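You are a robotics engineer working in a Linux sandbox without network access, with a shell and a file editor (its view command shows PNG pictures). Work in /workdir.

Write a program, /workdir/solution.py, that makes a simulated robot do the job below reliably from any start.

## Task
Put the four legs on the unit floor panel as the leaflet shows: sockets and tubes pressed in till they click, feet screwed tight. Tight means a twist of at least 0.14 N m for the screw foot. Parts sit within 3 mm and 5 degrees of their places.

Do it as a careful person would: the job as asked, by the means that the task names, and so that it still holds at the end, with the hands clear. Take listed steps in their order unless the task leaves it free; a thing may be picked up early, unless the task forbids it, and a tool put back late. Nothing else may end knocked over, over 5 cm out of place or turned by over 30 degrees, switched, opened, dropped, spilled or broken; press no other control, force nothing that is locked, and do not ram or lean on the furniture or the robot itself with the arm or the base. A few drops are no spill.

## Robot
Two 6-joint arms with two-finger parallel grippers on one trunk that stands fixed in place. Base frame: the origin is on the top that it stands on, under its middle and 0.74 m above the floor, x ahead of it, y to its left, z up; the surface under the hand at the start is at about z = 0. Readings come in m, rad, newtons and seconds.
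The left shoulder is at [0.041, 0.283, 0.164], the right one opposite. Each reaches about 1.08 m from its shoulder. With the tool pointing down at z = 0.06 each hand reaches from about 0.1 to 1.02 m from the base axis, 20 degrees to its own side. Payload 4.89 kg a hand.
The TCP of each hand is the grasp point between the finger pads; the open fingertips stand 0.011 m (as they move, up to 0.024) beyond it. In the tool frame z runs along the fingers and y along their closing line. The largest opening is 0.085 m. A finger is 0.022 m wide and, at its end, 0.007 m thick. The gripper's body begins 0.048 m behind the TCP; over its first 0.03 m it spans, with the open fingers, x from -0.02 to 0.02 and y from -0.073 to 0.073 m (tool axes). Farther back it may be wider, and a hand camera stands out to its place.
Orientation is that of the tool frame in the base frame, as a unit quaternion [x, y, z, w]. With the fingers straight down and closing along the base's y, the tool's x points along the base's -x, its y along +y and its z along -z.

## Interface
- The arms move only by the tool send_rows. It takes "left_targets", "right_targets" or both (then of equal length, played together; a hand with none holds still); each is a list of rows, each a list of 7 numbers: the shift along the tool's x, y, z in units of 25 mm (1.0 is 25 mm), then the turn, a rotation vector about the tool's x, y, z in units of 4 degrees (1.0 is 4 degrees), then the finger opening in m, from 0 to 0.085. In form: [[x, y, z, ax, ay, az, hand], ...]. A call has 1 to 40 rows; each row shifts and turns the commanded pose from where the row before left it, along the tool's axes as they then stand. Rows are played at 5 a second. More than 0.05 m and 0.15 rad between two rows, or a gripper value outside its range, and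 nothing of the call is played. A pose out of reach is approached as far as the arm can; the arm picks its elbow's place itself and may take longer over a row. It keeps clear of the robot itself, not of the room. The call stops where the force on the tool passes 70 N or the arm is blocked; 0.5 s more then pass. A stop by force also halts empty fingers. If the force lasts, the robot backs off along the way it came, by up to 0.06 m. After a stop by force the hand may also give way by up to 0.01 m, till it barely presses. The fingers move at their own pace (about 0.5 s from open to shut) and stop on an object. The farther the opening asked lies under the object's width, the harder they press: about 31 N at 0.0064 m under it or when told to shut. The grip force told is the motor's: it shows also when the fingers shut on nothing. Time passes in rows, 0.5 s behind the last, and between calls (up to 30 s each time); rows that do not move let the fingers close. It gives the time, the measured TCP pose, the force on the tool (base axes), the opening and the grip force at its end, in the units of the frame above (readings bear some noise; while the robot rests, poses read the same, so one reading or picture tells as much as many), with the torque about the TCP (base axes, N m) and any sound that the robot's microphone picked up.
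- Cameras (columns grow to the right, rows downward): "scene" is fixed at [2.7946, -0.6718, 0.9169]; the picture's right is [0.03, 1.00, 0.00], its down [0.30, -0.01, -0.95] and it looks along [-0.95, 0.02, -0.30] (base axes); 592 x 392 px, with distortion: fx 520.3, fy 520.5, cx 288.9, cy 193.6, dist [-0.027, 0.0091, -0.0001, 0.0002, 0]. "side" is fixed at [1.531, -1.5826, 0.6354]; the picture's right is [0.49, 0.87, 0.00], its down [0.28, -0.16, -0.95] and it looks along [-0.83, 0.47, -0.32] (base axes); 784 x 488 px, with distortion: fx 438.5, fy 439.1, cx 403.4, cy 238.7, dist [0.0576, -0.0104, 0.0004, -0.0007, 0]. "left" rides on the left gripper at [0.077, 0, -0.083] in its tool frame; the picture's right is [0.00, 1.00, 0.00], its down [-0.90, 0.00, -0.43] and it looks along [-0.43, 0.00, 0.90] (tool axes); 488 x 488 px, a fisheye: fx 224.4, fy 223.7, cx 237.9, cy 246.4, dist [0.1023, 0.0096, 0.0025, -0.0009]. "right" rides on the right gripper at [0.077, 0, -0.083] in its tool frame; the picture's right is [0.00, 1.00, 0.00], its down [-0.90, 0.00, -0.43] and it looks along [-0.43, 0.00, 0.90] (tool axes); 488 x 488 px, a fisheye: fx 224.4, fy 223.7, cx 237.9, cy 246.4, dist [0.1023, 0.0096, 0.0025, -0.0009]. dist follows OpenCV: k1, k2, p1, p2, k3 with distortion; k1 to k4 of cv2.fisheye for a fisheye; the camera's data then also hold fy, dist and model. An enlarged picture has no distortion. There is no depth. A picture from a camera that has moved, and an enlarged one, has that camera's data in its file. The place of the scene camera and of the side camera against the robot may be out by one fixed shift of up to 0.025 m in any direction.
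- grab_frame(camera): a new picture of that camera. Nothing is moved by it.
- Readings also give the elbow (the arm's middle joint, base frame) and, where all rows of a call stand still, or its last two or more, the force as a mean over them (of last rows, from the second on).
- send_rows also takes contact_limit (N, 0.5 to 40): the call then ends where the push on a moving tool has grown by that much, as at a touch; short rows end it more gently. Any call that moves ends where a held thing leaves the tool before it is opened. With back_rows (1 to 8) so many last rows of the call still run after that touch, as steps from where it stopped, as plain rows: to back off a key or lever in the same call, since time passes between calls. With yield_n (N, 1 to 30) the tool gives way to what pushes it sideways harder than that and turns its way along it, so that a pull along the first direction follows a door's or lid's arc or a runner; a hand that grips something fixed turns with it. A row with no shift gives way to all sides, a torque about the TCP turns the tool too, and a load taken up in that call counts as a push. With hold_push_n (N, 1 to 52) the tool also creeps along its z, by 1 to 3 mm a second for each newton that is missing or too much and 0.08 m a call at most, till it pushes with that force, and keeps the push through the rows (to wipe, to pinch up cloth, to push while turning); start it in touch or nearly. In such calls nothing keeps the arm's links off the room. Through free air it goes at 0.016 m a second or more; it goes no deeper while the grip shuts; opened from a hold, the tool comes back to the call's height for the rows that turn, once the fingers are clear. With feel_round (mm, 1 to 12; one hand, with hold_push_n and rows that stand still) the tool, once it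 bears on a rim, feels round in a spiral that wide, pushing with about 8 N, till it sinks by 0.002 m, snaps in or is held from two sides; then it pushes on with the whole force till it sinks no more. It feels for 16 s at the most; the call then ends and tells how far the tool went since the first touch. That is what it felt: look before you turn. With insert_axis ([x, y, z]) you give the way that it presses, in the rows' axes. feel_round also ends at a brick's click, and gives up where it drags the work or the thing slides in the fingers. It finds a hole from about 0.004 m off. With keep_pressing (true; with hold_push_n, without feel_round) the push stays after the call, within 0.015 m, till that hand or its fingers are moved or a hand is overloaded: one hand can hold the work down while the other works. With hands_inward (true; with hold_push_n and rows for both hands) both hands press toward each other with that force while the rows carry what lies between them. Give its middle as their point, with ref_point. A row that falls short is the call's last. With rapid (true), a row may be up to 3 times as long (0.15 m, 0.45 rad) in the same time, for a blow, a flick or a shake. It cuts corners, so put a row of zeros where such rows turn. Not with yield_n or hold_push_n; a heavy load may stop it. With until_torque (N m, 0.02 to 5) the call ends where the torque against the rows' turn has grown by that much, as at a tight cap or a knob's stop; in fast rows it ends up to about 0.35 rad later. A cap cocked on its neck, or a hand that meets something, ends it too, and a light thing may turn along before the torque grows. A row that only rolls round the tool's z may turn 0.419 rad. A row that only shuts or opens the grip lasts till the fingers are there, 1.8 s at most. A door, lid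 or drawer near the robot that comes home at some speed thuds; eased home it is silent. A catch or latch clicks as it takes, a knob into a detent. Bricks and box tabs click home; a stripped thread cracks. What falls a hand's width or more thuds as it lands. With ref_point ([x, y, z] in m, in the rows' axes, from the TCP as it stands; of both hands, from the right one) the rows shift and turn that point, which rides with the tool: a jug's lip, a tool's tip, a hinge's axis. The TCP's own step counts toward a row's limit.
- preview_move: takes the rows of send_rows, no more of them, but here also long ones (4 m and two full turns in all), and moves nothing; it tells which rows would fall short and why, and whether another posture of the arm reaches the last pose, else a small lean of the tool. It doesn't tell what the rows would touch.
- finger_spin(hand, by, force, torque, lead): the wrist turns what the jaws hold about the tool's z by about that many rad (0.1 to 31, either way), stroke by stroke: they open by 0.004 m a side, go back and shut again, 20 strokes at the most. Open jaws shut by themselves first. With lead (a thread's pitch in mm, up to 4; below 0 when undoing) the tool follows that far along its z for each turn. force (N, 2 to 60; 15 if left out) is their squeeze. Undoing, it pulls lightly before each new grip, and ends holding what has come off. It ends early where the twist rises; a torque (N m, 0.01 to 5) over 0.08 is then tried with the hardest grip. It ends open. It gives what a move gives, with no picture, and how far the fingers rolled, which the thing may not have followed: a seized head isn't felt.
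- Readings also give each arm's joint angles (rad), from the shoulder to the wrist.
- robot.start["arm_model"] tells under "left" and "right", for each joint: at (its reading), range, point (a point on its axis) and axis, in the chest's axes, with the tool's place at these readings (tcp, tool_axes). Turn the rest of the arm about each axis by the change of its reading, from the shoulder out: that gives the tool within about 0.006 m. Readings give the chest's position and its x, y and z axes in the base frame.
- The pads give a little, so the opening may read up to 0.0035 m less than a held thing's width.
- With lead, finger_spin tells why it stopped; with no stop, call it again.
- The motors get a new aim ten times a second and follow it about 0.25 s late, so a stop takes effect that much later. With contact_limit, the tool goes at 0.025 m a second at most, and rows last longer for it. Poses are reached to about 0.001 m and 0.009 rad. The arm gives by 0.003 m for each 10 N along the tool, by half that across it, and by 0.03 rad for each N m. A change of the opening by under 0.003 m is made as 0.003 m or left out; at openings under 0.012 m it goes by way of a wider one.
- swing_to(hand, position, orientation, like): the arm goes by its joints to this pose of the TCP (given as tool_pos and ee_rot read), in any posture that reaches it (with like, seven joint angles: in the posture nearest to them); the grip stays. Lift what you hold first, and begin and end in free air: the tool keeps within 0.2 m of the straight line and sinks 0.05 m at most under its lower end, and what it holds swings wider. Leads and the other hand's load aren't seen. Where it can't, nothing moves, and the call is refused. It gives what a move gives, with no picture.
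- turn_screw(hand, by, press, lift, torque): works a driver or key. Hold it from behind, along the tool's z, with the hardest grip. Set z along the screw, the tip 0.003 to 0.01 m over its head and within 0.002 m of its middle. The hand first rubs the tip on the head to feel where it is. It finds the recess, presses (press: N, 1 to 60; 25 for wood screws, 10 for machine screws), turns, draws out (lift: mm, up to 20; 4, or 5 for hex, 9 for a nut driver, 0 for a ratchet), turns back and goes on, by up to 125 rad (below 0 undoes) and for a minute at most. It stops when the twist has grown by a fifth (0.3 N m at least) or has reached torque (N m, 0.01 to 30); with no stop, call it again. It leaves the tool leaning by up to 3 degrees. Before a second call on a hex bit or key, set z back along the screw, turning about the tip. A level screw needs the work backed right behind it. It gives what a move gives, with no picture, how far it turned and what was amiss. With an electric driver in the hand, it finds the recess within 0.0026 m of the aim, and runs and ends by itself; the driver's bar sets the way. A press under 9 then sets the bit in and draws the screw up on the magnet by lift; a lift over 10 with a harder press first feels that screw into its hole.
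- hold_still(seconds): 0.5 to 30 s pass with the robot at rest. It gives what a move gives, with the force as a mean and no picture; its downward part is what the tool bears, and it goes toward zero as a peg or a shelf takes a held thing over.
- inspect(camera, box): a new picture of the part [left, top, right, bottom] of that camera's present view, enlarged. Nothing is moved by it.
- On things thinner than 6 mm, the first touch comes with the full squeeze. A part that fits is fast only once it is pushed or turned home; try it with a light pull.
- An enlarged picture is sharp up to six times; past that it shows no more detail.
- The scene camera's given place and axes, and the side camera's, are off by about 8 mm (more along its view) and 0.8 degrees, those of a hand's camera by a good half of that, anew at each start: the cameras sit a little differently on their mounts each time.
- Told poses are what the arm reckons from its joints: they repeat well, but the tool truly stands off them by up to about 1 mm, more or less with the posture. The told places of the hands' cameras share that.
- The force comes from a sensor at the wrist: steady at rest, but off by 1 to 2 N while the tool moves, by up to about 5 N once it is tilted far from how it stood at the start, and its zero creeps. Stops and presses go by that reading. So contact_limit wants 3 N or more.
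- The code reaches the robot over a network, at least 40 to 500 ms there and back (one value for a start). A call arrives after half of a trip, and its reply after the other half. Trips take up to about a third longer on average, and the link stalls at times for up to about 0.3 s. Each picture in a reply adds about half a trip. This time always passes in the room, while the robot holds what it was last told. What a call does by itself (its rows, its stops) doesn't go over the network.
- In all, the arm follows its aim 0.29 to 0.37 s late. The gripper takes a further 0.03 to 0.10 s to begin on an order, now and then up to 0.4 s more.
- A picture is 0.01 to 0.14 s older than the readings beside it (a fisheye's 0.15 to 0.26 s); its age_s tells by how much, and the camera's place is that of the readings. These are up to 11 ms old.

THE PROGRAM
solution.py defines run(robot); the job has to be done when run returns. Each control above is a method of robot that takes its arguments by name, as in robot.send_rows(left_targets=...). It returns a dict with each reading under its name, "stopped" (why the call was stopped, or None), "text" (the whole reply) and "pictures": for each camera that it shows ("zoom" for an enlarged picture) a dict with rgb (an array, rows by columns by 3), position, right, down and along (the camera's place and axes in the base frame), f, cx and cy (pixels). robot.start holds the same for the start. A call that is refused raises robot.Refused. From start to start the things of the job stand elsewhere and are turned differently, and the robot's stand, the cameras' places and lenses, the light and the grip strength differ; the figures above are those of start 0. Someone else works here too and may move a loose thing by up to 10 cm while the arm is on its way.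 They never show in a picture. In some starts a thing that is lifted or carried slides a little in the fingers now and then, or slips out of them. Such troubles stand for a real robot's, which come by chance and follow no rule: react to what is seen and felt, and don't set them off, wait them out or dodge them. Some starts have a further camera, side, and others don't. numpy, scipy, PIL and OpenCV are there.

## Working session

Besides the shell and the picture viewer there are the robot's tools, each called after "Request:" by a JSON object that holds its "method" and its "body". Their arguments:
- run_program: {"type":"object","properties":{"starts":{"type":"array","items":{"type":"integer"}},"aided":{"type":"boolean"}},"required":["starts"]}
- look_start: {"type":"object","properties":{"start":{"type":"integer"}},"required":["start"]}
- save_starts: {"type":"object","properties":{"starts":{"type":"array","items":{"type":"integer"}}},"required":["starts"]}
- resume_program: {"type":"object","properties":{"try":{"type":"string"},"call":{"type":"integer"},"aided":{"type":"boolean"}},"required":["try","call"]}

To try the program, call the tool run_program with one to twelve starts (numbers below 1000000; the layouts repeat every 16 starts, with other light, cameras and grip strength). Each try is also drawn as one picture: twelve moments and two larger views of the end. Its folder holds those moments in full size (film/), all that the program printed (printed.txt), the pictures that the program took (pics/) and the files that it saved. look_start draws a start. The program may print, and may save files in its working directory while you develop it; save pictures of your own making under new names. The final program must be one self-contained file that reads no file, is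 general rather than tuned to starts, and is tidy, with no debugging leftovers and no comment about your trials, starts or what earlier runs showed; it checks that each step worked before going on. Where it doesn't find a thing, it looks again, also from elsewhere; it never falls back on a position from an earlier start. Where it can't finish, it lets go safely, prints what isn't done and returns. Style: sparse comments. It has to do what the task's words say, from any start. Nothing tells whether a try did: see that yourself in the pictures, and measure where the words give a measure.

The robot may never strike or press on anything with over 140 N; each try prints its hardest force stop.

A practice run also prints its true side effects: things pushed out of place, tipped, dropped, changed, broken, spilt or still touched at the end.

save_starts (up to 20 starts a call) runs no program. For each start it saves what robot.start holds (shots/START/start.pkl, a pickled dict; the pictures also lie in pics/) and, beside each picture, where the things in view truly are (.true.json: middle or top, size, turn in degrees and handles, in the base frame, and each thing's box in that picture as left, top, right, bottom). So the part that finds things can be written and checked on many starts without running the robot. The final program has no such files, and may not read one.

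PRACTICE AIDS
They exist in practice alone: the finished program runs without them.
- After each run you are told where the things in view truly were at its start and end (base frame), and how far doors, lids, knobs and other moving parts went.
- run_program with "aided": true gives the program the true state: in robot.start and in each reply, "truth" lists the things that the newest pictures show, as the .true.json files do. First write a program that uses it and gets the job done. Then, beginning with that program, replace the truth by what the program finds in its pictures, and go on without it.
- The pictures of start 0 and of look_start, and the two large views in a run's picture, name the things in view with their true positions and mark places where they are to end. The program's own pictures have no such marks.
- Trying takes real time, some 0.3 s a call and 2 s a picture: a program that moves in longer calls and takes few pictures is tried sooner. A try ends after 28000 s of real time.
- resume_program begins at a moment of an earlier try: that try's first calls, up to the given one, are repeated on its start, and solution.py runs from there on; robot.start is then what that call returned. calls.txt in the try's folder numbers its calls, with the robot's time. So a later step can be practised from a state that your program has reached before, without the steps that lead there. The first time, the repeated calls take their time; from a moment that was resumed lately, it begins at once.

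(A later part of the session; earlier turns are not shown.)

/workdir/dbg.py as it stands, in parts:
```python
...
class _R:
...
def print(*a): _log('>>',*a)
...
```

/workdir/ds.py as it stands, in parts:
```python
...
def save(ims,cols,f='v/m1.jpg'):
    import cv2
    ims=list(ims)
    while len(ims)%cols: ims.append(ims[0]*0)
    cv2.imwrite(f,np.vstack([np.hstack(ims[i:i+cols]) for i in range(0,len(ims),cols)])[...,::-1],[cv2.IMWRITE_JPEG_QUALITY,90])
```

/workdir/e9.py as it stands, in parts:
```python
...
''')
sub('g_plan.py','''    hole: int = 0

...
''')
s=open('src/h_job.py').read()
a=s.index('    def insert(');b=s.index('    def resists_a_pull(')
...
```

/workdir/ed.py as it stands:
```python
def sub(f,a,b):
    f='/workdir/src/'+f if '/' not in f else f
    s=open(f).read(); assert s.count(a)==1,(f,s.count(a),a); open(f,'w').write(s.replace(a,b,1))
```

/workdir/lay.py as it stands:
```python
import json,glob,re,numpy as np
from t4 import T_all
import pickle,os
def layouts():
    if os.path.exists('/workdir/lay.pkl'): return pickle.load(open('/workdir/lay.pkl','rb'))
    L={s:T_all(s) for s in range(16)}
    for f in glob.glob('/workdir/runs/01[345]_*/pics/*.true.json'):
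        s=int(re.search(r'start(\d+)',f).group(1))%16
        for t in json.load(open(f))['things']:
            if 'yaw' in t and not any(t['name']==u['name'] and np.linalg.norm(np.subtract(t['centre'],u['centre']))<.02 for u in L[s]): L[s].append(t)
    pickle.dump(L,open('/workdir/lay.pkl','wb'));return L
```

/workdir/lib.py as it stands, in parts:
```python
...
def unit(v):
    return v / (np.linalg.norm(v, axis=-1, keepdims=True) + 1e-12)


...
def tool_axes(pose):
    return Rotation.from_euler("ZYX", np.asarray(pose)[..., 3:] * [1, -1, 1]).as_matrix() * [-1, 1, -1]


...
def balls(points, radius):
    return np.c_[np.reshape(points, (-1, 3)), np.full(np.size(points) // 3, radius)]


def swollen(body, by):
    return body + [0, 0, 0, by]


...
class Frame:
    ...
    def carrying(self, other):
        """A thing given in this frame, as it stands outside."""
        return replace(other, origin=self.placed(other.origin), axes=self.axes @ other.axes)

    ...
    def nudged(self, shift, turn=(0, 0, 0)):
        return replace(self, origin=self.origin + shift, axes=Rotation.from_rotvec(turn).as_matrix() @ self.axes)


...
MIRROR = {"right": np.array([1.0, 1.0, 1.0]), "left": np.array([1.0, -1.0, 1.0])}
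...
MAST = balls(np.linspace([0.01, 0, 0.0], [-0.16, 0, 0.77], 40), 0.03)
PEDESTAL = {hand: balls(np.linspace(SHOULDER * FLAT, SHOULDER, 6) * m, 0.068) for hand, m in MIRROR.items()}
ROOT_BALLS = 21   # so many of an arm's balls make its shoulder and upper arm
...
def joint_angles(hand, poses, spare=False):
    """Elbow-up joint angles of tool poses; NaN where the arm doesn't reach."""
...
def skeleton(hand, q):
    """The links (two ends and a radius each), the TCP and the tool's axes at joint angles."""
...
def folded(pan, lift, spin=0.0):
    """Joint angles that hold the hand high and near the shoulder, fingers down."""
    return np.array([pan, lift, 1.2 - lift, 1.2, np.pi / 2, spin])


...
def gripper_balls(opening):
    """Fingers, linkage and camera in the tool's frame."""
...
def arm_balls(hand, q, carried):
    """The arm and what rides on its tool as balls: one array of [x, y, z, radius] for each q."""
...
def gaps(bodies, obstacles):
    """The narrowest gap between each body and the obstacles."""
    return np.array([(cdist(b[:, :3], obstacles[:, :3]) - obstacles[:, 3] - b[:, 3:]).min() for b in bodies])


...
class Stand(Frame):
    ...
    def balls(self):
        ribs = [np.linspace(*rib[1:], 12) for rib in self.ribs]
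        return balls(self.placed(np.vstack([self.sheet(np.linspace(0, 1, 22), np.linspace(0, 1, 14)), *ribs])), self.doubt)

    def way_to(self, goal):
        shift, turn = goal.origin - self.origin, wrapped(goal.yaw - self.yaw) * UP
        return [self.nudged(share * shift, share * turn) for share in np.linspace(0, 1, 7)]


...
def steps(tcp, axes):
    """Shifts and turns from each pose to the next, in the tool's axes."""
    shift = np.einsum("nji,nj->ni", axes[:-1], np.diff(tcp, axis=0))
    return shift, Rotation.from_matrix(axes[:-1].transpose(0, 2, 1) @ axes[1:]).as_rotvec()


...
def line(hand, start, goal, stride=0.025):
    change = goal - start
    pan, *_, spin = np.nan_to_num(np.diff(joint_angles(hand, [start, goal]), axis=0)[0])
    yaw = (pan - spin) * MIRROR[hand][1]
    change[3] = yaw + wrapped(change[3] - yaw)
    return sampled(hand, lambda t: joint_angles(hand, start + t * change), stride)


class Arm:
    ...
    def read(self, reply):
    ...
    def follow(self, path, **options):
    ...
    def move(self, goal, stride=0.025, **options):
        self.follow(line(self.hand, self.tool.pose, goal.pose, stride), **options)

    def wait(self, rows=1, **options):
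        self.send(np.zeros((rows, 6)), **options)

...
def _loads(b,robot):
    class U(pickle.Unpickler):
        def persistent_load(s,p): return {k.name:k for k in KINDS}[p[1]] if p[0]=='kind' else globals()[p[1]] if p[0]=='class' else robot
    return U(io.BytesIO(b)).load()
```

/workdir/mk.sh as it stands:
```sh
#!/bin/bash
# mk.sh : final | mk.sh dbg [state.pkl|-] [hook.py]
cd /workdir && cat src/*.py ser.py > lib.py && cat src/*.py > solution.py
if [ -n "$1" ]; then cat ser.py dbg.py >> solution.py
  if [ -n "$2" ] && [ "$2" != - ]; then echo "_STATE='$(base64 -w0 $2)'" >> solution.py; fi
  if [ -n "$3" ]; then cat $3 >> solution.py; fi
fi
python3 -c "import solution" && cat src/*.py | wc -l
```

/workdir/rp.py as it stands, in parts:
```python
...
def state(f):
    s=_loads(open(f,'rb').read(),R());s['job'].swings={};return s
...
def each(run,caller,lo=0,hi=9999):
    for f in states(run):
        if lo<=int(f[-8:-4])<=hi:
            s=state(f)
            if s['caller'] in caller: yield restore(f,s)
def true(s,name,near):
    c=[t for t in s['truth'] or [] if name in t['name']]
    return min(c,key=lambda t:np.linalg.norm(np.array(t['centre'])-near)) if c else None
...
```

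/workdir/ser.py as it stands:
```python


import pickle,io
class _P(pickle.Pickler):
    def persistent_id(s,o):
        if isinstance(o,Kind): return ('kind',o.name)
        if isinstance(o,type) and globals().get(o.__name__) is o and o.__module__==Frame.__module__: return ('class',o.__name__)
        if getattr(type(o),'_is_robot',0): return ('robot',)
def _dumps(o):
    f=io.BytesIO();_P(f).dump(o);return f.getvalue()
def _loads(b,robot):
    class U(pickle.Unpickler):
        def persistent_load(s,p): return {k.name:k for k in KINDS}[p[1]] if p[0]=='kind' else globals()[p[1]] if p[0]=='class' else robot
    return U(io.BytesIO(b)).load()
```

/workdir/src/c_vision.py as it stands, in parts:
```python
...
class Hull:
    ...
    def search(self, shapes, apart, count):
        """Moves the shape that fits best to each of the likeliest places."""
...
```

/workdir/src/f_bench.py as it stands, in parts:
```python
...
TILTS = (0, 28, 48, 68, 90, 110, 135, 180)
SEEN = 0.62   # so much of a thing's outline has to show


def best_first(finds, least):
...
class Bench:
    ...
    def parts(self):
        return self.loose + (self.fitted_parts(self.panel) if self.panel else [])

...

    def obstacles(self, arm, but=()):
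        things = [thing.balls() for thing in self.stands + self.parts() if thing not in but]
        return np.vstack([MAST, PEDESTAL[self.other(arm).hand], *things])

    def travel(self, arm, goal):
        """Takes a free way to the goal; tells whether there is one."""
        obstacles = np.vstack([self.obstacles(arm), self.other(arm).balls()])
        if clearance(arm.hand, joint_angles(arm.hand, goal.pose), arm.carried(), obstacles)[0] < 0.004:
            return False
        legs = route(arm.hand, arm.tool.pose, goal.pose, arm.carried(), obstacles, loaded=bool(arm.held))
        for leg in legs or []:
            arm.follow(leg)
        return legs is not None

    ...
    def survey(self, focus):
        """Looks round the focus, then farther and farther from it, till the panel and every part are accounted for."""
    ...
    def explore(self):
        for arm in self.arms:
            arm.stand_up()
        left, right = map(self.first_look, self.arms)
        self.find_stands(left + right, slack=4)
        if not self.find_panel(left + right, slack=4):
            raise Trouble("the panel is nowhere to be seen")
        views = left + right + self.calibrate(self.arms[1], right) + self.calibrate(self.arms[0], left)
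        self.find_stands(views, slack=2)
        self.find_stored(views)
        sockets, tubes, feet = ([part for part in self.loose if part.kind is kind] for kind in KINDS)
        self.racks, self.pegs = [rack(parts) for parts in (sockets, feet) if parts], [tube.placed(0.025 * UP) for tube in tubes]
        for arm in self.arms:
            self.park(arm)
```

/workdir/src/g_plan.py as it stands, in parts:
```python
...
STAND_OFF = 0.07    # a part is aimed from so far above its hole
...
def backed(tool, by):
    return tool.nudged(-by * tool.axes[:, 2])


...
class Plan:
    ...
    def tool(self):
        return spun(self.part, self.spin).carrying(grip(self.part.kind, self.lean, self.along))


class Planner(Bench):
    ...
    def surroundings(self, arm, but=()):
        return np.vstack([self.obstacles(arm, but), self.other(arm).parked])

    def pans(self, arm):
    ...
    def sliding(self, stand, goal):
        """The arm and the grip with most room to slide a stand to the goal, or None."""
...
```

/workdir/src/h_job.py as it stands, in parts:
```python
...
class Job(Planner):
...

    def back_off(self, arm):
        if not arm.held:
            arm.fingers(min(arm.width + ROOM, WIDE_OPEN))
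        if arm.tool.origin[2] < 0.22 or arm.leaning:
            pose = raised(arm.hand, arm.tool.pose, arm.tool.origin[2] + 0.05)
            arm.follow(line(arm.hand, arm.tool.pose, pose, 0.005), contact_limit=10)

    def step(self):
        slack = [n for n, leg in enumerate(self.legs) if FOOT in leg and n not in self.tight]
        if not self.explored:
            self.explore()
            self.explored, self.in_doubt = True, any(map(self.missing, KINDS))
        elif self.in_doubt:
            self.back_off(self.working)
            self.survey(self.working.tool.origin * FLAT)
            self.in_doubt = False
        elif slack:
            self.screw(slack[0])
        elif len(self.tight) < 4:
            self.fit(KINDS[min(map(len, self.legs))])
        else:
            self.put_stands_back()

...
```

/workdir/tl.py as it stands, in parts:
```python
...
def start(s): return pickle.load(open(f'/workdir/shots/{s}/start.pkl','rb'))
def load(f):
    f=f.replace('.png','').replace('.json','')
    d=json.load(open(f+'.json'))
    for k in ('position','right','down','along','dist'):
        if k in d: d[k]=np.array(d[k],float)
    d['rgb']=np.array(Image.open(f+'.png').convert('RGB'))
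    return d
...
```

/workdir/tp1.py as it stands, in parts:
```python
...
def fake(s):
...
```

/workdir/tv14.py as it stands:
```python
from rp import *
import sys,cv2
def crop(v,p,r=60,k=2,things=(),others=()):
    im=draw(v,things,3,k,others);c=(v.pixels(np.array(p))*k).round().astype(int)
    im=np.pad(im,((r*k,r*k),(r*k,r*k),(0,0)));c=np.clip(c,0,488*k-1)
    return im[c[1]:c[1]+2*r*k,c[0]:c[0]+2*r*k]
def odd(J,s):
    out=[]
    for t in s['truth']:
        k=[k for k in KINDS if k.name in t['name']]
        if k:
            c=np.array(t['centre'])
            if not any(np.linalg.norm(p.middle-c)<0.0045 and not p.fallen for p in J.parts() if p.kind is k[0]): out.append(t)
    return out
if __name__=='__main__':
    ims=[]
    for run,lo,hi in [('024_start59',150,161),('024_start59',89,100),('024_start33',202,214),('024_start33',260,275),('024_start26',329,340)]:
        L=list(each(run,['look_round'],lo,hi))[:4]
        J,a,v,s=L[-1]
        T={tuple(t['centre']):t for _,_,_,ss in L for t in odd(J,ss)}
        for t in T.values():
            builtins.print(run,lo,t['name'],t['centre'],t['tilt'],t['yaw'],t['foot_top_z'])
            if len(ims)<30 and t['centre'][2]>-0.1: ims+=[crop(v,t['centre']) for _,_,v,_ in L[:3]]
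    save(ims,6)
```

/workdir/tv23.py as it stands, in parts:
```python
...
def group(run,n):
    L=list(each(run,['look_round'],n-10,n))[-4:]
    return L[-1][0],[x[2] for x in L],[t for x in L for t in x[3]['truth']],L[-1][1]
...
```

```bash
cd /workdir && cat > t8.py <<'E'
from rp import *
for n in (760,762,775,780,782,784,796):
    f=f'runs/038_start154/step_{n:04d}.pkl'
    if not os.path.exists(f): print('no',n);continue
    J=state(f)['job']
    for a in J.arms: print(n,a.hand,a.tool.pose,a.joints,joint_angles(a.hand,a.tool.pose)[0],a.short,a.leaning)
    a=J.arms[1]
    print(' gap to other arm',gaps([a.balls()],J.arms[0].balls()),'mast',gaps([a.balls()],MAST),'ped',gaps([a.balls()],PEDESTAL['left']), 'stands',[gaps([a.balls()],s.balls()) for s in J.stands])
print([(s.origin,np.degrees(s.yaw)) for s in J.stands],J.panel.origin)
E
python3 t8.py
```

```text
760 left [ 0.564  0.292  0.229  0.526 -0.031  0.006] [-0.017  0.08   1.785  1.834  1.56   0.51 ] [-0.017  0.081  1.785  1.834  1.561  0.51 ] False False
760 right [ 0.331 -0.681  0.452  0.    -0.002  0.004] [-1.131 -0.288  1.539  1.25   1.571 -1.131] [-1.132 -0.286  1.539  1.248  1.571 -1.132] False False
 gap to other arm [0.408] mast [0.245] ped [0.641] stands [array([0.163])]
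762 left [ 0.33   0.68   0.45  -0.    -0.002  0.   ] [-1.131 -0.291  1.546  1.255  1.573 -1.131] [-1.13  -0.292  1.548  1.255  1.573 -1.13 ] False False
762 right [ 0.29   0.186  0.448  1.702 -0.003  0.   ] [ 1.     0.407  0.812  1.215  1.574 -0.703] [ 1.     0.405  0.812  1.215  1.572 -0.702] True False
 gap to other arm [0.049] mast [0.153] ped [0.332] stands [array([0.22])]
775 left [ 0.33   0.68   0.45  -0.    -0.002  0.   ] [-1.131 -0.291  1.546  1.255  1.573 -1.131] [-1.13  -0.292  1.548  1.255  1.573 -1.13 ] False False
775 right [ 0.291  0.186  0.24  -1.398  0.004 -0.005] [0.998 0.365 1.408 1.768 1.571 2.398] [0.999 0.366 1.406 1.766 1.57  2.397] False False
 gap to other arm [0.048] mast [0.161] ped [0.225] stands [array([0.191])]
780 left [ 0.33   0.68   0.45  -0.    -0.002  0.   ] [-1.131 -0.291  1.546  1.255  1.573 -1.131] [-1.13  -0.292  1.548  1.255  1.573 -1.13 ] False False
780 right [ 0.264  0.185  0.511  2.626 -0.001 -0.002] [ 1.035  0.471  0.534  1.007  1.573 -1.588] [ 1.035  0.47   0.535  1.008  1.572 -1.591] True False
 gap to other arm [0.044] mast [0.138] ped [0.375] stands [array([0.213])]
782 left [ 0.33   0.68   0.45  -0.    -0.002  0.   ] [-1.131 -0.291  1.546  1.255  1.573 -1.131] [-1.13  -0.292  1.548  1.255  1.573 -1.13 ] False False
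782 right [ 0.264  0.185  0.511  2.626 -0.004 -0.001] [ 1.035  0.469  0.536  1.009  1.574 -1.588] [ 1.036  0.472  0.531  1.004  1.575 -1.59 ] True False
 gap to other arm [0.045] mast [0.139] ped [0.377] stands [array([0.213])]
784 left [ 0.33   0.68   0.45  -0.    -0.002  0.   ] [-1.131 -0.291  1.546  1.255  1.573 -1.131] [-1.13  -0.292  1.548  1.255  1.573 -1.13 ] False False
784 right [ 0.264  0.185  0.511  2.626 -0.004 -0.001] [ 1.035  0.469  0.536  1.007  1.574 -1.588] [ 1.036  0.472  0.531  1.004  1.575 -1.59 ] True False
 gap to other arm [0.044] mast [0.139] ped [0.377] stands [array([0.213])]
no 796
[(array([ 0.329, -0.099,  0.   ]), np.float64(150.30576964842822))] [0.559 0.161 0.   ]
```

```bash
cd /workdir && cat > h8.py <<'E'
def run(robot):
    global _rob
    _rob=_R(robot)
    s=_loads(base64.b64decode(_STATE),_rob);job=s['job']
    L,Rr=job.arms
    for a in job.arms: a.wait()
    builtins.print(robot.start['text'])
    for d in [(0,1,0),(-1,0,0),(0,0,1),(1,1,0),(-1,1,0),(0,1,-1),(0,1,-3),(-1,1,-2),(-1,0,-2),(1,2,-2)]:
        d=unit(np.array(d,float))*0.01
        rows=[[*(Rr.tool.axes.T@d/0.025),0,0,0,0.05]]*25
        r=robot.preview_move(right_targets=[list(map(float,x)) for x in rows])
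        g=[]
        for k in range(1,26):
            q=joint_angles('right',Rr.tool.nudged(k*d).pose)
            g.append(np.nan if np.isnan(q).any() else gaps(arm_balls('right',q,gripper_balls(0.05)),L.balls())[0])
        builtins.print(d,r['text'][:500],np.round(np.array(g)*1000))
E
./mk.sh dbg runs/038_start154/step_0762.pkl h8.py
```

```text
1585
```

Request:
{"method": "resume_program", "body": {"try": "038_start154", "call": 762, "aided": true}}

```text
start 154: the program ran to its end; ended at 1650 s after 12 calls; force stops 0; side effects: none; picture: runs/039_start154/film.png
truly, at the start (base frame, m): unit floor panel middle [0.56, 0.16, 0.009], turned 135.0 degrees; leg socket middle [0.734, -0.158, 0.032], turned 135.0 degrees; leg tube middle [0.869, -0.025, 0.059], turned 135.0 degrees; screw foot middle [0.293, 0.272, 0.037], turned 135.0 degrees; leg socket middle [0.663, -0.087, 0.032], turned 135.0 degrees; leg tube middle [0.428, 0.407, 0.059], turned 135.0 degrees; screw foot middle [0.223, 0.343, 0.037], turned 135.0 degrees; leg socket middle [0.799, -0.094, 0.032], turned 135.0 degrees; leg tube middle [0.799, 0.046, 0.059], turned 135.0 degrees; screw foot middle [0.359, 0.337, 0.037], turned 135.0 degrees; leg socket middle [0.729, -0.022, 0.032], turned 135.0 degrees; leg tube middle [0.357, 0.477, 0.059], turned 135.0 degrees; screw foot middle [0.288, 0.408, 0.037], turned 135.0 degrees; unit floor parts board middle [0.329, 0.378, 0.023], turned 135.0 degrees
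truly, at the end (base frame, m): unit floor panel middle [0.56, 0.16, 0.009], turned 135.0 degrees; leg socket middle [0.555, 0.029, 0.027], turned 108.0 degrees; leg tube middle [0.555, 0.029, 0.074], turned 74.0 degrees; screw foot middle [0.293, 0.272, 0.037], turned 135.0 degrees; leg socket middle [0.563, 0.291, 0.027], turned 165.0 degrees; leg tube middle [0.563, 0.291, 0.074], turned 117.0 degrees; screw foot middle [0.428, 0.157, 0.128], turned 105.0 degrees; leg socket middle [0.428, 0.157, 0.027], turned 159.0 degrees; leg tube middle [0.69, 0.163, 0.074], turned 126.0 degrees; screw foot middle [0.69, 0.163, 0.128], turned 150.0 degrees; leg socket middle [0.69, 0.163, 0.027], turned 164.0 degrees; leg tube middle [0.428, 0.157, 0.074], turned 105.0 degrees; screw foot middle [0.563, 0.291, 0.128], turned 134.0 degrees
truly, parts that move: brown spares box left lid wing turns from 90 (shut) to 0 (open) degrees: 0 at the start, 0 to 0 on the way, 0 at the end; brown spares box tuck flap turns from 90 (shut) to 0 (open) degrees: -0 at the start, -0 to -0 on the way, -0 at the end
] right hand would fall short: row 11, 12, 13, 14, 15, 16, 17, 18, 19, 20, 21, 22, 23, 24, 25 (row 11: joint 3 at its end (1 is at the shoulder); short by 0.012 m and 0.0 rad; no clear posture reaches the last pose from here) [54. 57. 61. 65. 70. 76. 82. 88. 94. nan nan nan nan nan nan nan nan nan nan nan nan nan nan nan nan]
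[-0.0071  0.0071  0.    ] right hand would fall short: row 1, 2, 3, 4, 5, 6, 7, 8, 9, 10, 11, 12, 13, 14, 15, 16, 17, 18, 19, 20, 21, 22, 23, 24, 25 (row 1: the arm would meet the other arm; short by 0.01 m and 0.0 rad; no clear posture reaches the last pose from here) [ 43.  34.  25.  16.   8.   0.  -7. -15. -25. -34. -42. -49. -53. -55. -52. -55. -45.  nan  nan  nan  nan  nan  nan  nan  nan]
[ 0.      0.0071 -0.0071] right hand would fall short: row 1, 2, 3, 4, 5, 6, 7, 8, 9, 10, 11, 12, 13, 14, 15, 16, 17, 18, 19, 20, 21, 22, 23, 24, 25 (row 1: the arm would meet the other arm; short by 0.009 m and 0.0 rad; no clear posture reaches the last pose from here; it does with the tool turned by [0.314, 0.419, 0.0] rad about the base axes) [51. 51. 51. 48. 44. 41. 38. 35. 32. 30. 27. 24. 19. 15. 11.  8.  5.  4.  3.  4.  5.  7. 10.  9.  9.]
[ 0.      0.0032 -0.0095] right hand would fall short: row 15, 16, 17, 18, 19, 20, 21, 22, 23, 24, 25 (row 15: the arm would meet the other arm; short by 0.009 m and 0.0 rad; another posture of the arm reaches the last pose) [54. 56. 57. 56. 55. 54. 52. 51. 48. 45. 42. 40. 38. 38. 38. 38. 39. 38. 36. 35. 34. 32. 32. 30. 29.]
[-0.0041  0.0041 -0.0082] right hand would fall short: row 1, 2, 3, 4, 5, 6, 7, 8, 9, 10, 11, 12, 13, 14, 15, 16, 17, 18, 19, 20, 21, 22, 23, 24, 25 (row 1: the arm would meet the other arm; short by 0.009 m and 0.0 rad; no clear posture reaches the last pose from here) [ 50.  48.  45.  39.  34.  30.  24.  19.  15.  10.   4.  -3.  -9. -15. -20. -24. -27. -29. -30. -33. -39. -44. -48. -55. -61.]
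[-0.0045  0.     -0.0089] right hand would fall short: row 1, 2, 3, 4, 5, 6, 7, 8, 9, 10, 11, 12, 13, 14, 15, 16, 17, 18, 19, 20, 21, 22, 23, 24, 25 (row 1: the arm would meet the other arm; short by 0.007 m and 0.0 rad; no clear posture reaches the last pose from here; it does with the tool turned by [0.157, 0.209, 0.0] rad about the base axes) [52. 52. 48. 44. 40. 36. 32. 28. 24. 20. 16. 12.  8.  5.  1. -3. -5. -7. -8. -8. -6. -4. -3. -3. -3.]
[ 0.0033  0.0067 -0.0067] every row is in reach [54. 56. 60. 60. 60. 60. 61. 61. 62. 60. 58. 55. 54. 53. 53. 53. 54. 56. 58. 61. 64. 68. 73. 78. 83.]
```

```bash
cd /workdir && cat runs/039_start154/printed.txt | cut -c1-600 | grep -v -E '^(left|right|chest)' | head -12; cat tp1.py; grep -l 'out of reach' runs/*/printed.txt runs/*/log.txt 2>/dev/null | head -20
```

```text
time_s: 1647.7
head pan, tilt: [0.279, 1.068]
[0.   0.01 0.  ] right hand would fall short: row 1, 2, 3, 4, 5, 6, 7, 8, 9, 10, 11, 12, 13, 14, 15, 16, 17, 18, 19, 20, 21, 22, 23, 24, 25 (row 1: the arm would meet the other arm; short by 0.01 m and 0.0 rad; no clear posture reaches the last pose from here) [47. 43. 40. 37. 35. 34. 34. 33. 33. nan nan nan nan nan nan nan nan nan nan nan nan nan nan nan nan]
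[-0.01  0.    0.  ] right hand would fall short: row 1, 2, 3, 4, 5, 6, 7, 8, 9, 10, 11, 12, 13, 14, 15, 16, 17, 18, 19, 20, 21, 22, 23, 24, 25 (row 1: the arm would meet the other arm; short by 0.01 m and 0.0 rad; no clear posture reaches the last pose from here; it does with the tool turned by [0.524, 0.07, 0.0] rad about the base axes) [ 44.  37.  30.  23.  16.   7.  -1.  -9. -16. -23. -29. -34. -37. -40. -41. -40. -37. -34. -29. -24. -21. -17. -12.  -7.  -4.]
[0.   0.   0.01] right hand would fall short: row 3, 4, 5, 6, 7, 8, 9, 10, 11, 12, 13, 14, 15, 16, 17, 18, 19, 20, 21, 22, 23, 24, 25 (row 3: the arm would meet the other arm; short by 0.006 m and 0.0 rad; no clear posture reaches the last pose from here) [49. 47. 45. 45. 45. 46. 48. 48. nan nan nan nan nan nan nan nan nan nan nan nan nan nan nan nan nan]
[0.0071 0.0071 0.    ] right hand would fall short: row 11, 12, 13, 14, 15, 16, 17, 18, 19, 20, 21, 22, 23, 24, 25 (row 11: joint 3 at its end (1 is at the shoulder); short by 0.012 m and 0.0 rad; no clear posture reaches the last pose from here) [54. 57. 61. 65. 70. 76. 82. 88. 94. nan nan nan nan nan nan nan nan nan nan nan nan nan nan nan nan]
[-0.0071  0.0071  0.    ] right hand would fall short: row 1, 2, 3, 4, 5, 6, 7, 8, 9, 10, 11, 12, 13, 14, 15, 16, 17, 18, 19, 20, 21, 22, 23, 24, 25 (row 1: the arm would meet the other arm; short by 0.01 m and 0.0 rad; no clear posture reaches the last pose from here) [ 43.  34.  25.  16.   8.   0.  -7. -15. -25. -34. -42. -49. -53. -55. -52. -55. -45.  nan  nan  nan  nan  nan  nan  nan  nan]
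[ 0.      0.0071 -0.0071] right hand would fall short: row 1, 2, 3, 4, 5, 6, 7, 8, 9, 10, 11, 12, 13, 14, 15, 16, 17, 18, 19, 20, 21, 22, 23, 24, 25 (row 1: the arm would meet the other arm; short by 0.009 m and 0.0 rad; no clear posture reaches the last pose from here; it does with the tool turned by [0.314, 0.419, 0.0] rad about the base axes) [51. 51. 51. 48. 44. 41. 38. 35. 32. 30. 27. 24. 19. 15. 11.  8.  5.  4.  3.  4.  5.  7. 10.  9.  9.]
[ 0.      0.0032 -0.0095] right hand would fall short: row 15, 16, 17, 18, 19, 20, 21, 22, 23, 24, 25 (row 15: the arm would meet the other arm; short by 0.009 m and 0.0 rad; another posture of the arm reaches the last pose) [54. 56. 57. 56. 55. 54. 52. 51. 48. 45. 42. 40. 38. 38. 38. 38. 39. 38. 36. 35. 34. 32. 32. 30. 29.]
[-0.0041  0.0041 -0.0082] right hand would fall short: row 1, 2, 3, 4, 5, 6, 7, 8, 9, 10, 11, 12, 13, 14, 15, 16, 17, 18, 19, 20, 21, 22, 23, 24, 25 (row 1: the arm would meet the other arm; short by 0.009 m and 0.0 rad; no clear posture reaches the last pose from here) [ 50.  48.  45.  39.  34.  30.  24.  19.  15.  10.   4.  -3.  -9. -15. -20. -24. -27. -29. -30. -33. -39. -44. -48. -55. -61.]
[-0.0045  0.     -0.0089] right hand would fall short: row 1, 2, 3, 4, 5, 6, 7, 8, 9, 10, 11, 12, 13, 14, 15, 16, 17, 18, 19, 20, 21, 22, 23, 24, 25 (row 1: the arm would meet the other arm; short by 0.007 m and 0.0 rad; no clear posture reaches the last pose from here; it does with the tool turned by [0.157, 0.209, 0.0] rad about the base axes) [52. 52. 48. 44. 40. 36. 32. 28. 24. 20. 16. 12.  8.  5.  1. -3. -5. -7. -8. -8. -6. -4. -3. -3. -3.]
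[ 0.0033  0.0067 -0.0067] every row is in reach [54. 56. 60. 60. 60. 60. 61. 61. 62. 60. 58. 55. 54. 53. 53. 53. 54. 56. 58. 61. 64. 68. 73. 78. 83.]
import numpy as np,time,sys
from lib import *
from lay import layouts
def fake(s):
    L=layouts()[s]
    J=Job.__new__(Job);J.legs=[[],[],[],[]];J.failed_grips=[];J.swings={};J.working=None;J.arms=[]
    for h,pk in(('left',0),('right',1)):
        a=Arm.__new__(Arm);a.hand=h;a.held=None;a.opening=a.width=0.085;J.arms.append(a)
    mk=lambda cls,u:level(cls,np.radians(u['yaw'])).nudged(np.array(u['centre'])*FLAT)
    J.panel=[mk(Panel,u) for u in L if u['name']=='unit floor panel'][0]
    J.stands=[mk(Stand,u) for u in L if u['name']=='unit floor leaflet']+([level(Stand,np.pi).nudged(np.array([.146,.168,0]))] if s==11 else [])
    J.loose=[upright(k,np.array(u['centre']),k.stored) for u in L for k in KINDS if k.name in u['name']]
    for a in J.arms:
        for p in PARKS*MIRROR[a.hand]:
            q=joint_angles(a.hand,np.r_[p,0,0,0])
            if clearance(a.hand,q,gripper_balls(.085),J.obstacles(a))[0]>0.004: break
        a.joints=q[0];a.parked=a.balls();a.tool=Frame(p,tool_axes(np.zeros(6)))
    return J
if __name__=='__main__':
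  for s in map(int,sys.argv[1:]) if sys.argv[1:] else range(16):
    J=fake(s);t=time.time();out=[]
    n=len(J.loose)
    if not all(p.arm for p in J.plans(SOCKET)):
        r=J.making_room();out.append(str(r and (J.stands[0].local(r[1].origin).round(2),J.sliding(J.stands[0],r[1])[0].hand)))
        if r: J.stands[r[0]]=r[1]
    for k in KINDS:
        for p in J.plans(k):
            out.append(f"{p.arm.hand[0]}{np.degrees(p.lean):+.0f}" if p.arm else 'XXX')
        J.loose=[p for p in J.loose if p.kind is not k]
        for l in J.legs: l.append(k)
        out.append('|')
    sys.stdout.write(f"{s} n={n} {' '.join(out)} {time.time()-t:.1f}\n")
runs/009_start29/printed.txt
runs/013_start24/printed.txt
runs/019_start45/printed.txt
runs/024_start33/printed.txt
runs/038_start154/printed.txt
runs/039_start154/printed.txt
runs/038_start154/log.txt
```

```bash
cd /workdir && cat > h8.py <<'E'
import re
def run(robot):
    global _rob
    _rob=_R(robot)
    s=_loads(base64.b64decode(_STATE),_rob);job=s['job'];job.swings={}
    L,Rr=job.arms
    for a in job.arms: a.wait()
    rng=np.random.default_rng(1);out=[]
    for base in [(0.4,0.15,0.42,1.7),(0.35,-0.1,0.42,0.5)]:
      Rr.opening=0.085
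      Rr.move(Frame(np.array(base[:3]),tool_axes([0,0,0,base[3],0,0])))
      n=0
      while n<110:
        goal=np.r_[rng.uniform([-0.1,-0.3,0.05],[0.45,0.55,0.6]),rng.uniform(-2,3),rng.normal(size=2)*0.3]
        path=line('right',Rr.tool.pose,goal,0.012)
        if np.isnan(path).any():
            continue
        if len(path)>41: path=path[np.linspace(0,len(path)-1,41).round().astype(int)]
        B=arm_balls('right',path,gripper_balls(0.085))
        G=np.array([gaps(B,o) for o in (L.balls(),MAST,PEDESTAL['left'])]+[[gaps([b[-len(gripper_balls(0)):]],np.vstack([b[:ROOT_BALLS],PEDESTAL['right']]))[0] for b in B]]).T
        if G.min()>0.05: continue
        n+=1
        _,tcp,axes=skeleton('right',path[1:]);shift,turn=steps(np.vstack([Rr.tool.origin,tcp]),np.concatenate([[Rr.tool.axes],axes]))
        t=robot.preview_move(right_targets=np.c_[shift/0.025,np.degrees(turn)/4,0*shift[:,0]+0.085].tolist())['text']
        m=re.search(r'\(row (\d+): ([^;]*);',t)
        k=int(m.group(1)) if m else len(path)
        out.append((m and m.group(2),G[:k].min(0),G[min(k,len(G)-1)],path[min(k,len(G)-1)]))
    pickle.dump(out,open('pv.pkl','wb'))
    builtins.print(len(out))
E
./mk.sh dbg runs/038_start154/step_0762.pkl h8.py
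```

```text
1585
```

Request:
{"method": "resume_program", "body": {"try": "038_start154", "call": 762, "aided": true}}

```text
start 154: the program ran to its end; ended at 1675 s after 224 calls; force stops 0; side effects: none; picture: runs/040_start154/film.png
truly, at the start (base frame, m): unit floor panel middle [0.56, 0.16, 0.009], turned 135.0 degrees; leg socket middle [0.734, -0.158, 0.032], turned 135.0 degrees; leg tube middle [0.869, -0.025, 0.059], turned 135.0 degrees; screw foot middle [0.293, 0.272, 0.037], turned 135.0 degrees; leg socket middle [0.663, -0.087, 0.032], turned 135.0 degrees; leg tube middle [0.428, 0.407, 0.059], turned 135.0 degrees; screw foot middle [0.223, 0.343, 0.037], turned 135.0 degrees; leg socket middle [0.799, -0.094, 0.032], turned 135.0 degrees; leg tube middle [0.799, 0.046, 0.059], turned 135.0 degrees; screw foot middle [0.359, 0.337, 0.037], turned 135.0 degrees; leg socket middle [0.729, -0.022, 0.032], turned 135.0 degrees; leg tube middle [0.357, 0.477, 0.059], turned 135.0 degrees; screw foot middle [0.288, 0.408, 0.037], turned 135.0 degrees; unit floor parts board middle [0.329, 0.378, 0.023], turned 135.0 degrees
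truly, at the end (base frame, m): unit floor panel middle [0.56, 0.16, 0.009], turned 135.0 degrees; leg socket middle [0.555, 0.029, 0.027], turned 108.0 degrees; leg tube middle [0.555, 0.029, 0.074], turned 74.0 degrees; screw foot middle [0.293, 0.272, 0.037], turned 135.0 degrees; leg socket middle [0.563, 0.291, 0.027], turned 165.0 degrees; leg tube middle [0.563, 0.291, 0.074], turned 117.0 degrees; screw foot middle [0.428, 0.157, 0.128], turned 105.0 degrees; leg socket middle [0.428, 0.157, 0.027], turned 159.0 degrees; leg tube middle [0.69, 0.163, 0.074], turned 126.0 degrees; screw foot middle [0.69, 0.163, 0.128], turned 150.0 degrees; leg socket middle [0.69, 0.163, 0.027], turned 164.0 degrees; leg tube middle [0.428, 0.157, 0.074], turned 105.0 degrees; screw foot middle [0.563, 0.291, 0.128], turned 134.0 degrees; unit floor leaflet middle [0.328, -0.1, 0.133], turned 150.0 degrees
220
```

```bash
cd /workdir && cat > t8.py <<'E'
import pickle,numpy as np,collections
np.set_printoptions(suppress=True,precision=3,linewidth=200)
o=pickle.load(open('runs/040_start154/pv.pkl','rb'))
print(collections.Counter(x[0] for x in o))
print('smallest passed',np.sort([x[1] for x in o],0)[:6].T*1000)
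for why in set(x[0] for x in o):
    if why:
        G=np.array([x[2] for x in o if x[0]==why]);print(why)
        for c in range(4):
            g=G[G.argmin(1)==c][:,c]
            print('  ',c,np.sort(g*1000).round().astype(int))
E
python3 t8.py
```

```text
Counter({'the arm would meet the other arm': 135, None: 46, "the arm would meet the robot's body": 39})
smallest passed [[-12.444 -11.612 -11.306  -2.756  -2.214  -1.878]
 [-22.195 -18.769 -15.2   -13.992 -13.681 -12.762]
 [102.803 128.58  135.857 137.728 140.482 147.373]
 [  8.536  20.11   25.313  32.708  33.551  34.098]]
the arm would meet the robot's body
   0 []
   1 [-33 -30 -28 -26 -26 -23 -22 -22 -20 -19 -18 -18 -17 -16 -15 -15 -15 -15 -15 -14 -13 -11 -11 -11  -9  -8  -8  -8  -7  -6  -5  -5  -5  -5   1]
   2 []
   3 [-8  3  3 22]
the arm would meet the other arm
   0 [-25 -21 -19  -9  -7  -4  -4  -4  -2  -1   3   3   6   7   7   8   8   9   9  10  10  10  11  11  12  12  12  12  13  13  14  14  14  15  15  16  16  17  17  17  17  18  18  20  20  20  22  22  22
  22  22  22  22  22  23  23  24  24  25  25  25  25  26  26  26  26  26  26  26  26  27  27  27  27  27  28  28  28  28  29  29  29  30  30  31  31  31  32  32  32  33  33  33  33  33  33  33  33
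  33  34  34  35  35  35  35  36  36  36  36  36  36  36  37  37  37  38  38  38  38  40  40  40  40  41  41  42  43  43  44  44  45  46  48  49  52]
   1 []
   2 []
   3 []
```

```bash
cd /workdir && cat ed.py && ./mk.sh dbg && python3 tp1.py > v/plans_before.txt; cat > e1.py <<'E'
from ed import sub
sub('f_bench.py','''SEEN = 0.62   # so much of a thing's outline has to show
''','''SEEN = 0.62   # so much of a thing's outline has to show
BERTH = 0.05  # the robot keeps its arms so far apart
''')
sub('f_bench.py','''    def obstacles(self, arm, but=()):
        things = [thing.balls() for thing in self.stands + self.parts() if thing not in but]
        return np.vstack([MAST, PEDESTAL[self.other(arm).hand], *things])
''','''    def obstacles(self, arm, but=(), once_parked=False):
        other = self.other(arm)
        things = [thing.balls() for thing in self.stands + self.parts() if thing not in but]
        return np.vstack([MAST, PEDESTAL[other.hand], swollen(other.parked if once_parked else other.balls(), BERTH), *things])
''')
sub('f_bench.py','''        obstacles = np.vstack([self.obstacles(arm), self.other(arm).balls()])
        if clearance''','''        obstacles = self.obstacles(arm)
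        if clearance''')
sub('f_bench.py','''        obstacles = np.vstack([self.obstacles(arm), self.other(arm).balls()])
        carried''','''        obstacles = self.obstacles(arm)
        carried''')
sub('g_plan.py','''        return np.vstack([self.obstacles(arm, but), self.other(arm).parked])
''','''        return self.obstacles(arm, but, once_parked=True)
''')
E
python3 e1.py && ./mk.sh dbg && python3 - <<'E'
s=open('/workdir/tp1.py').read()
s=s.replace("a.opening=a.width=0.085;","a.opening=a.width=0.085;a.joints=folded(-1.13,-.3);")
open('/workdir/tp1.py','w').write(s)
E
python3 tp1.py > v/plans_after.txt; cat v/plans_before.txt; echo; cat v/plans_after.txt
```

```text
def sub(f,a,b):
    f='/workdir/src/'+f if '/' not in f else f
    s=open(f).read(); assert s.count(a)==1,(f,s.count(a),a); open(f,'w').write(s.replace(a,b,1))
1585
1587
Traceback (most recent call last):
  File "/workdir/tp1.py", line 23, in <module>
    if not all(p.arm for p in J.plans(SOCKET)):
                              ~~~~~~~^^^^^^^^
  File "/workdir/lib.py", line 1192, in plans
    take, take_spin = self.taking(arm, part, lean)
                      ~~~~~~~~~~~^^^^^^^^^^^^^^^^^
  File "/workdir/lib.py", line 1168, in taking
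    obstacles = np.vstack([self.surroundings(arm, but=[part, instead_of])] + [self.ground(part)] * part.fallen)
                                                                              ~~~~~~~~~~~^^^^^^
  File "/workdir/lib.py", line 1163, in ground
    return balls(np.vstack([points, *self.racks, *self.pegs]) - 0.018 * UP, 0.01)
                                     ^^^^^^^^^^
AttributeError: 'Job' object has no attribute 'racks'
Traceback (most recent call last):
  File "/workdir/tp1.py", line 23, in <module>
    if not all(p.arm for p in J.plans(SOCKET)):
                              ~~~~~~~^^^^^^^^
  File "/workdir/lib.py", line 1194, in plans
    take, take_spin = self.taking(arm, part, lean)
                      ~~~~~~~~~~~^^^^^^^^^^^^^^^^^
  File "/workdir/lib.py", line 1170, in taking
    obstacles = np.vstack([self.surroundings(arm, but=[part, instead_of])] + [self.ground(part)] * part.fallen)
                                                                              ~~~~~~~~~~~^^^^^^
  File "/workdir/lib.py", line 1165, in ground
    return balls(np.vstack([points, *self.racks, *self.pegs]) - 0.018 * UP, 0.01)
                                     ^^^^^^^^^^
AttributeError: 'Job' object has no attribute 'racks'
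```

```bash
cd /workdir && sed -i 's/J.failed_grips=\[\];/J.failed_grips=[];J.racks=[];J.pegs=[];/' tp1.py && python3 tp1.py > v/plans_after.txt & 
cd /workdir && mkdir -p /tmp/old && sed 's/^BERTH = 0.05/BERTH = 0.0/' lib.py > /tmp/old/lib.py && sleep 1 && cp tp1.py lay.py lay.pkl /tmp/old/ && (cd /tmp/old && python3 tp1.py > /workdir/v/plans_before.txt); wait; cat v/plans_before.txt; echo; cat v/plans_after.txt
```

```text
0 n=12 (array([-0.18,  0.02,  0.  ]), 'left') r-0 r-0 r-0 r-0 | r-0 r-0 r-0 l-0 | r-0 r-0 r-0 r-0 | 61.1
1 n=12 r+15 r-0 l+35 l+15 | l-35 r-0 l+15 l-0 | r-0 r-0 r-0 r-0 | 14.3
2 n=12 (array([-0.09,  0.01,  0.  ]), 'left') r-0 r-0 r-0 r-0 | r-0 r-0 r-0 l-0 | r-0 r-0 r-0 r-0 | 26.9
3 n=12 r+25 r-0 l+35 l+15 | l-35 r-0 l+15 r-0 | r-0 r-0 r-0 r-0 | 14.3
4 n=12 l-45 l+15 l-45 l+15 | l-45 l-0 l+15 l-0 | l-0 l-0 l-0 l-0 | 9.5
5 n=12 l-45 l+15 l+35 l+15 | l+45 l-0 l+15 r-0 | r-0 r-0 r-0 r-0 | 17.1
6 n=12 l-45 r-15 l-45 l+15 | l+45 r-0 l+25 r-0 | r-0 r-0 r-0 r-0 | 16.4
7 n=12 l+35 l+15 l+35 l+15 | l-35 l-0 l+15 l-0 | r-0 r-0 l-0 r-0 | 13.4
8 n=12 l-45 l+15 l-45 l+15 | l+45 l-0 l+15 l-0 | l-0 r-0 l-0 l-0 | 13.7
9 n=12 r-0 r-0 r-0 r-0 | r+15 l-0 l-0 l-0 | l-15 l-25 l-0 l-15 | 7.3
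10 n=12 r-0 l-0 r-0 l-0 | r+15 l-0 l-0 l-0 | l-15 l-25 l-0 l-15 | 7.9
11 n=12 r-0 r-0 r-0 r-0 | r+15 r+25 r-0 l+15 | r-0 r-0 r-0 l-0 | 6.1
12 n=12 l+25 l+15 l+25 l+15 | l-25 l-0 l+15 l-0 | l-0 r-0 l-0 l-0 | 6.0
13 n=12 r-0 r-0 r-0 l-0 | l-0 l-0 l-0 l-0 | l-15 l-25 l-0 l-15 | 3.2
14 n=12 (array([-0.18,  0.02,  0.  ]), 'left') r-0 r-0 r-0 r-0 | r-0 r-0 r-0 l-0 | r-0 r-0 r-0 r-0 | 36.5
15 n=12 r-0 r-0 r-0 r-0 | r+15 l-0 l-0 l-0 | l-15 l-25 l-0 l-15 | 4.6

0 n=12 None XXX l+35 XXX l+35 | XXX l-0 l+35 l-0 | l-0 r-0 l-0 l-0 | 69.2
1 n=12 r+15 r-0 l+35 l+15 | l-35 r-0 l+15 l-0 | r-0 r-0 r-0 l-0 | 15.8
2 n=12 None XXX r-25 XXX r-25 | r-45 r-0 r-15 l-0 | r-0 r-0 r-0 r-0 | 48.6
3 n=12 r+25 r-0 l+35 l+15 | l-35 r-0 l+15 l-0 | r-0 r-0 r-0 l-0 | 13.6
4 n=12 l-45 l+15 l-45 l+15 | l-45 l-0 l+15 l-0 | l-0 l-0 l-0 l-0 | 7.7
5 n=12 l-45 l+15 l+35 l+15 | l+45 l-0 l+15 l-0 | r-0 r-0 r-0 l-0 | 16.6
6 n=12 l-45 r-15 l-45 l+15 | l+45 r-0 l+25 l-0 | r-0 r-0 r-0 r-0 | 16.0
7 n=12 l+35 l+15 l+35 l+15 | l-35 l-0 l+15 l-0 | r-0 r-0 l-0 l-0 | 15.4
8 n=12 l-45 l+15 l-45 l+15 | l+45 l-0 l+15 l-0 | l-0 r-0 l-0 l-0 | 14.9
9 n=12 r-0 r-0 r-0 r-0 | r+15 l-0 l-0 l-0 | l-15 l-25 l-0 l-15 | 6.6
10 n=12 r-0 l-0 r-0 l-0 | r+15 l-0 l-0 l-0 | l-15 l-25 l-0 l-15 | 7.1
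11 n=12 r-0 r-0 r-0 r-0 | r+15 r+25 r-0 l+15 | r-0 r-0 r-0 l-0 | 5.3
12 n=12 l+25 l+15 l+25 l+15 | l-25 l-0 l+15 l-0 | l-0 l-0 l-0 l-0 | 6.3
13 n=12 r-0 r-0 r-0 l-0 | l-0 l-0 l-0 l-0 | l-15 l-25 l-0 l-15 | 3.4
14 n=12 (array([-0.18,  0.02,  0.  ]), 'left') r-0 r-0 r-0 r-0 | r-0 r-0 r-0 l-0 | r-0 r-0 r-0 r-0 | 37.2
15 n=12 r-0 r-0 r-0 r-0 | r+15 l-0 l-0 l-0 | l-15 l-25 l-0 l-15 | 4.7
```

```bash
cd /workdir && cat > t8.py <<'E'
from rp import *
import collections
o=pickle.load(open('runs/040_start154/pv.pkl','rb'))
J=state('runs/038_start154/step_0762.pkl')['job'];LB=J.arms[0].balls()
names=sum([[n]*k for n,k in zip('sh up el fo w1 w2 body'.split(),[5,16,5,14,6,5,7])],[])+(['finger']*12+['link']*3)*2+['cam']*2
res=collections.defaultdict(list)
for why,_,g,q in o:
    if why and 'other' in why:
        b=arm_balls('right',q,gripper_balls(.085))[0]
        D=cdist(b[:,:3],LB[:,:3])-b[:,3:]-LB[:,3]
        i,j=np.unravel_index(D.argmin(),D.shape)
        res[names[i],names[j]].append(int(D.min()*1000))
for k,v in res.items(): builtins.print(k,sorted(v))
import tp1
for s in (0,2,14):
    J=tp1.fake(s)
    for by in (-0.09,-0.18):
        st=J.stands[0];goal=st.nudged(st.axes@[by,.1*abs(by),0])
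        import lib;lib.BERTH=0
        c=J.sliding(st,goal)
        if c:
            arm,h=c;other=J.other(arm)
            for now in st.way_to(goal)[::3]:
                tool=now.carrying(h);q=joint_angles(arm.hand,[tool.pose,backed(tool,STAND_OFF).pose])
                for b in arm_balls(arm.hand,q,gripper_balls(.044)):
                    D=cdist(b[:,:3],other.parked[:,:3])-b[:,3:]-other.parked[:,3];i,j=np.unravel_index(D.argmin(),D.shape)
                    builtins.print(s,by,arm.hand,other.tool.origin,names[i],names[j],int(D.min()*1000))
E
python3 t8.py
```

```text
('link', 'up') [-6, -3, -1, 0, 3, 4, 5, 9, 9, 12, 12, 14, 15, 16, 22, 22, 22, 22, 26, 27, 27, 32, 35, 36, 38, 40]
('link', 'el') [26, 29, 31, 33, 33, 34, 36, 40, 44]
('body', 'el') [8, 9, 9, 12, 13, 13, 14, 15, 18, 18, 20, 20, 22, 22, 22, 22, 24, 25, 25, 25, 25, 26, 26, 26, 27, 28, 28, 28, 29, 30, 31, 31, 31, 32, 32, 32, 32, 33, 34, 35, 35, 35, 35, 36, 36, 36, 37, 37, 37, 38, 38, 39, 40, 41, 42, 42, 44, 44, 46, 48, 52]
('w2', 'el') [24, 25, 33, 34]
('finger', 'sh') [10, 13, 15, 20]
('cam', 'up') [-24, -21, -9, -4, -3, 17, 18, 23, 23, 24, 26, 26, 33]
('cam', 'el') [6, 7, 8, 10, 17, 17, 26, 30, 33]
('w1', 'el') [10]
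('body', 'up') [-18, 13, 29, 36, 48]
('finger', 'up') [26]
('body', 'sh') [41]
('finger', 'el') [39]
0 -0.09 left [ 0.04 -0.23  0.63] link up 66
0 -0.09 left [ 0.04 -0.23  0.63] link up 61
0 -0.09 left [ 0.04 -0.23  0.63] link sh 69
0 -0.09 left [ 0.04 -0.23  0.63] link up 57
0 -0.09 left [ 0.04 -0.23  0.63] body up 67
0 -0.09 left [ 0.04 -0.23  0.63] body up 66
0 -0.18 left [ 0.04 -0.23  0.63] link up 66
0 -0.18 left [ 0.04 -0.23  0.63] link up 61
0 -0.18 left [ 0.04 -0.23  0.63] body up 67
0 -0.18 left [ 0.04 -0.23  0.63] body up 66
0 -0.18 left [ 0.04 -0.23  0.63] body up 81
0 -0.18 left [ 0.04 -0.23  0.63] body up 60
2 -0.09 left [ 0.04 -0.23  0.63] link sh 48
2 -0.09 left [ 0.04 -0.23  0.63] link up 48
2 -0.09 left [ 0.04 -0.23  0.63] link sh 52
2 -0.09 left [ 0.04 -0.23  0.63] body up 59
2 -0.09 left [ 0.04 -0.23  0.63] body up 55
2 -0.09 left [ 0.04 -0.23  0.63] body up 52
14 -0.09 right [0.33 0.68 0.45] body el 354
14 -0.09 right [0.33 0.68 0.45] body el 349
14 -0.09 right [0.33 0.68 0.45] body el 385
14 -0.09 right [0.33 0.68 0.45] body el 377
14 -0.09 right [0.33 0.68 0.45] body el 418
14 -0.09 right [0.33 0.68 0.45] body el 408
14 -0.18 left [ 0.04 -0.23  0.63] body finger 112
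14 -0.18 left [ 0.04 -0.23  0.63] body finger 81
14 -0.18 left [ 0.04 -0.23  0.63] link sh 88
14 -0.18 left [ 0.04 -0.23  0.63] body finger 59
14 -0.18 left [ 0.04 -0.23  0.63] link sh 93
14 -0.18 left [ 0.04 -0.23  0.63] w2 finger 78
```

```bash
cd /workdir && cat > e1.py <<'E'
from ed import sub
sub('f_bench.py','''BERTH = 0.05  # the robot keeps its arms so far apart
''','''BERTH = 0.035   # the robot keeps its arms about so far apart
''')
sub('h_job.py','''    def back_off(self, arm):
        if not arm.held:
''','''    def back_off(self, arm):
        hemmed_in = arm.short
        if not arm.held:
''')
sub('h_job.py','''            arm.follow(line(arm.hand, arm.tool.pose, pose, 0.005), contact_limit=10)
''','''            arm.follow(line(arm.hand, arm.tool.pose, pose, 0.005), contact_limit=10)
        if hemmed_in:
            arm.move(arm.tool.nudged(MIRROR[arm.hand] * [0, -0.04, 0]), stride=0.005, contact_limit=6)
''')
sub('h_job.py','''            self.back_off(self.working)
            self.survey(''','''            for arm in self.arms:
                if arm is self.working or arm.short or arm.leaning:
                    self.back_off(arm)
            self.survey(''')
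E
python3 e1.py && ./mk.sh dbg && (python3 tp1.py 0 2 14 6 5 > v/plans_after.txt &) ; cat > t8.py <<'E'
from tv14 import *
ims=[]
for J,a,v,s in each('038_start154',['look_round','pick'],500,620):
    if s['caller']=='pick' or len(ims)<4 and s['n']>504:
        t=true(s,'tube',np.array([.853,.043,.024]));ims.append(crop(v,[.853,.043,.024],80,2));builtins.print(s['n'],t['centre'],t['yaw'],t['tilt'])
save(ims[:12],4)
builtins.print(J.pegs,[ (r.min(0),r.max(0)) for r in J.racks])
E
python3 t8.py
```

```text
1592
505 [0.853, 0.042, 0.024] -17.0 90
508 [0.853, 0.042, 0.024] -17.0 90
511 [0.853, 0.042, 0.024] -17.0 90
514 [0.853, 0.042, 0.024] -17.0 90
517 [0.853, 0.042, 0.024] -17.0 90
537 [0.853, 0.042, 0.024] -17.0 90
556 [0.853, 0.042, 0.024] -17.0 90
576 [0.853, 0.042, 0.024] -17.0 90
595 [0.853, 0.042, 0.024] -17.0 90
615 [0.853, 0.042, 0.024] -17.0 90
[array([0.427, 0.407, 0.034]), array([0.8  , 0.047, 0.034]), array([ 0.869, -0.023,  0.034]), array([0.356, 0.476, 0.034])] [(array([ 0.638, -0.183,  0.023]), array([0.825, 0.004, 0.023])), (array([0.196, 0.246, 0.047]), array([0.383, 0.433, 0.047]))]
```

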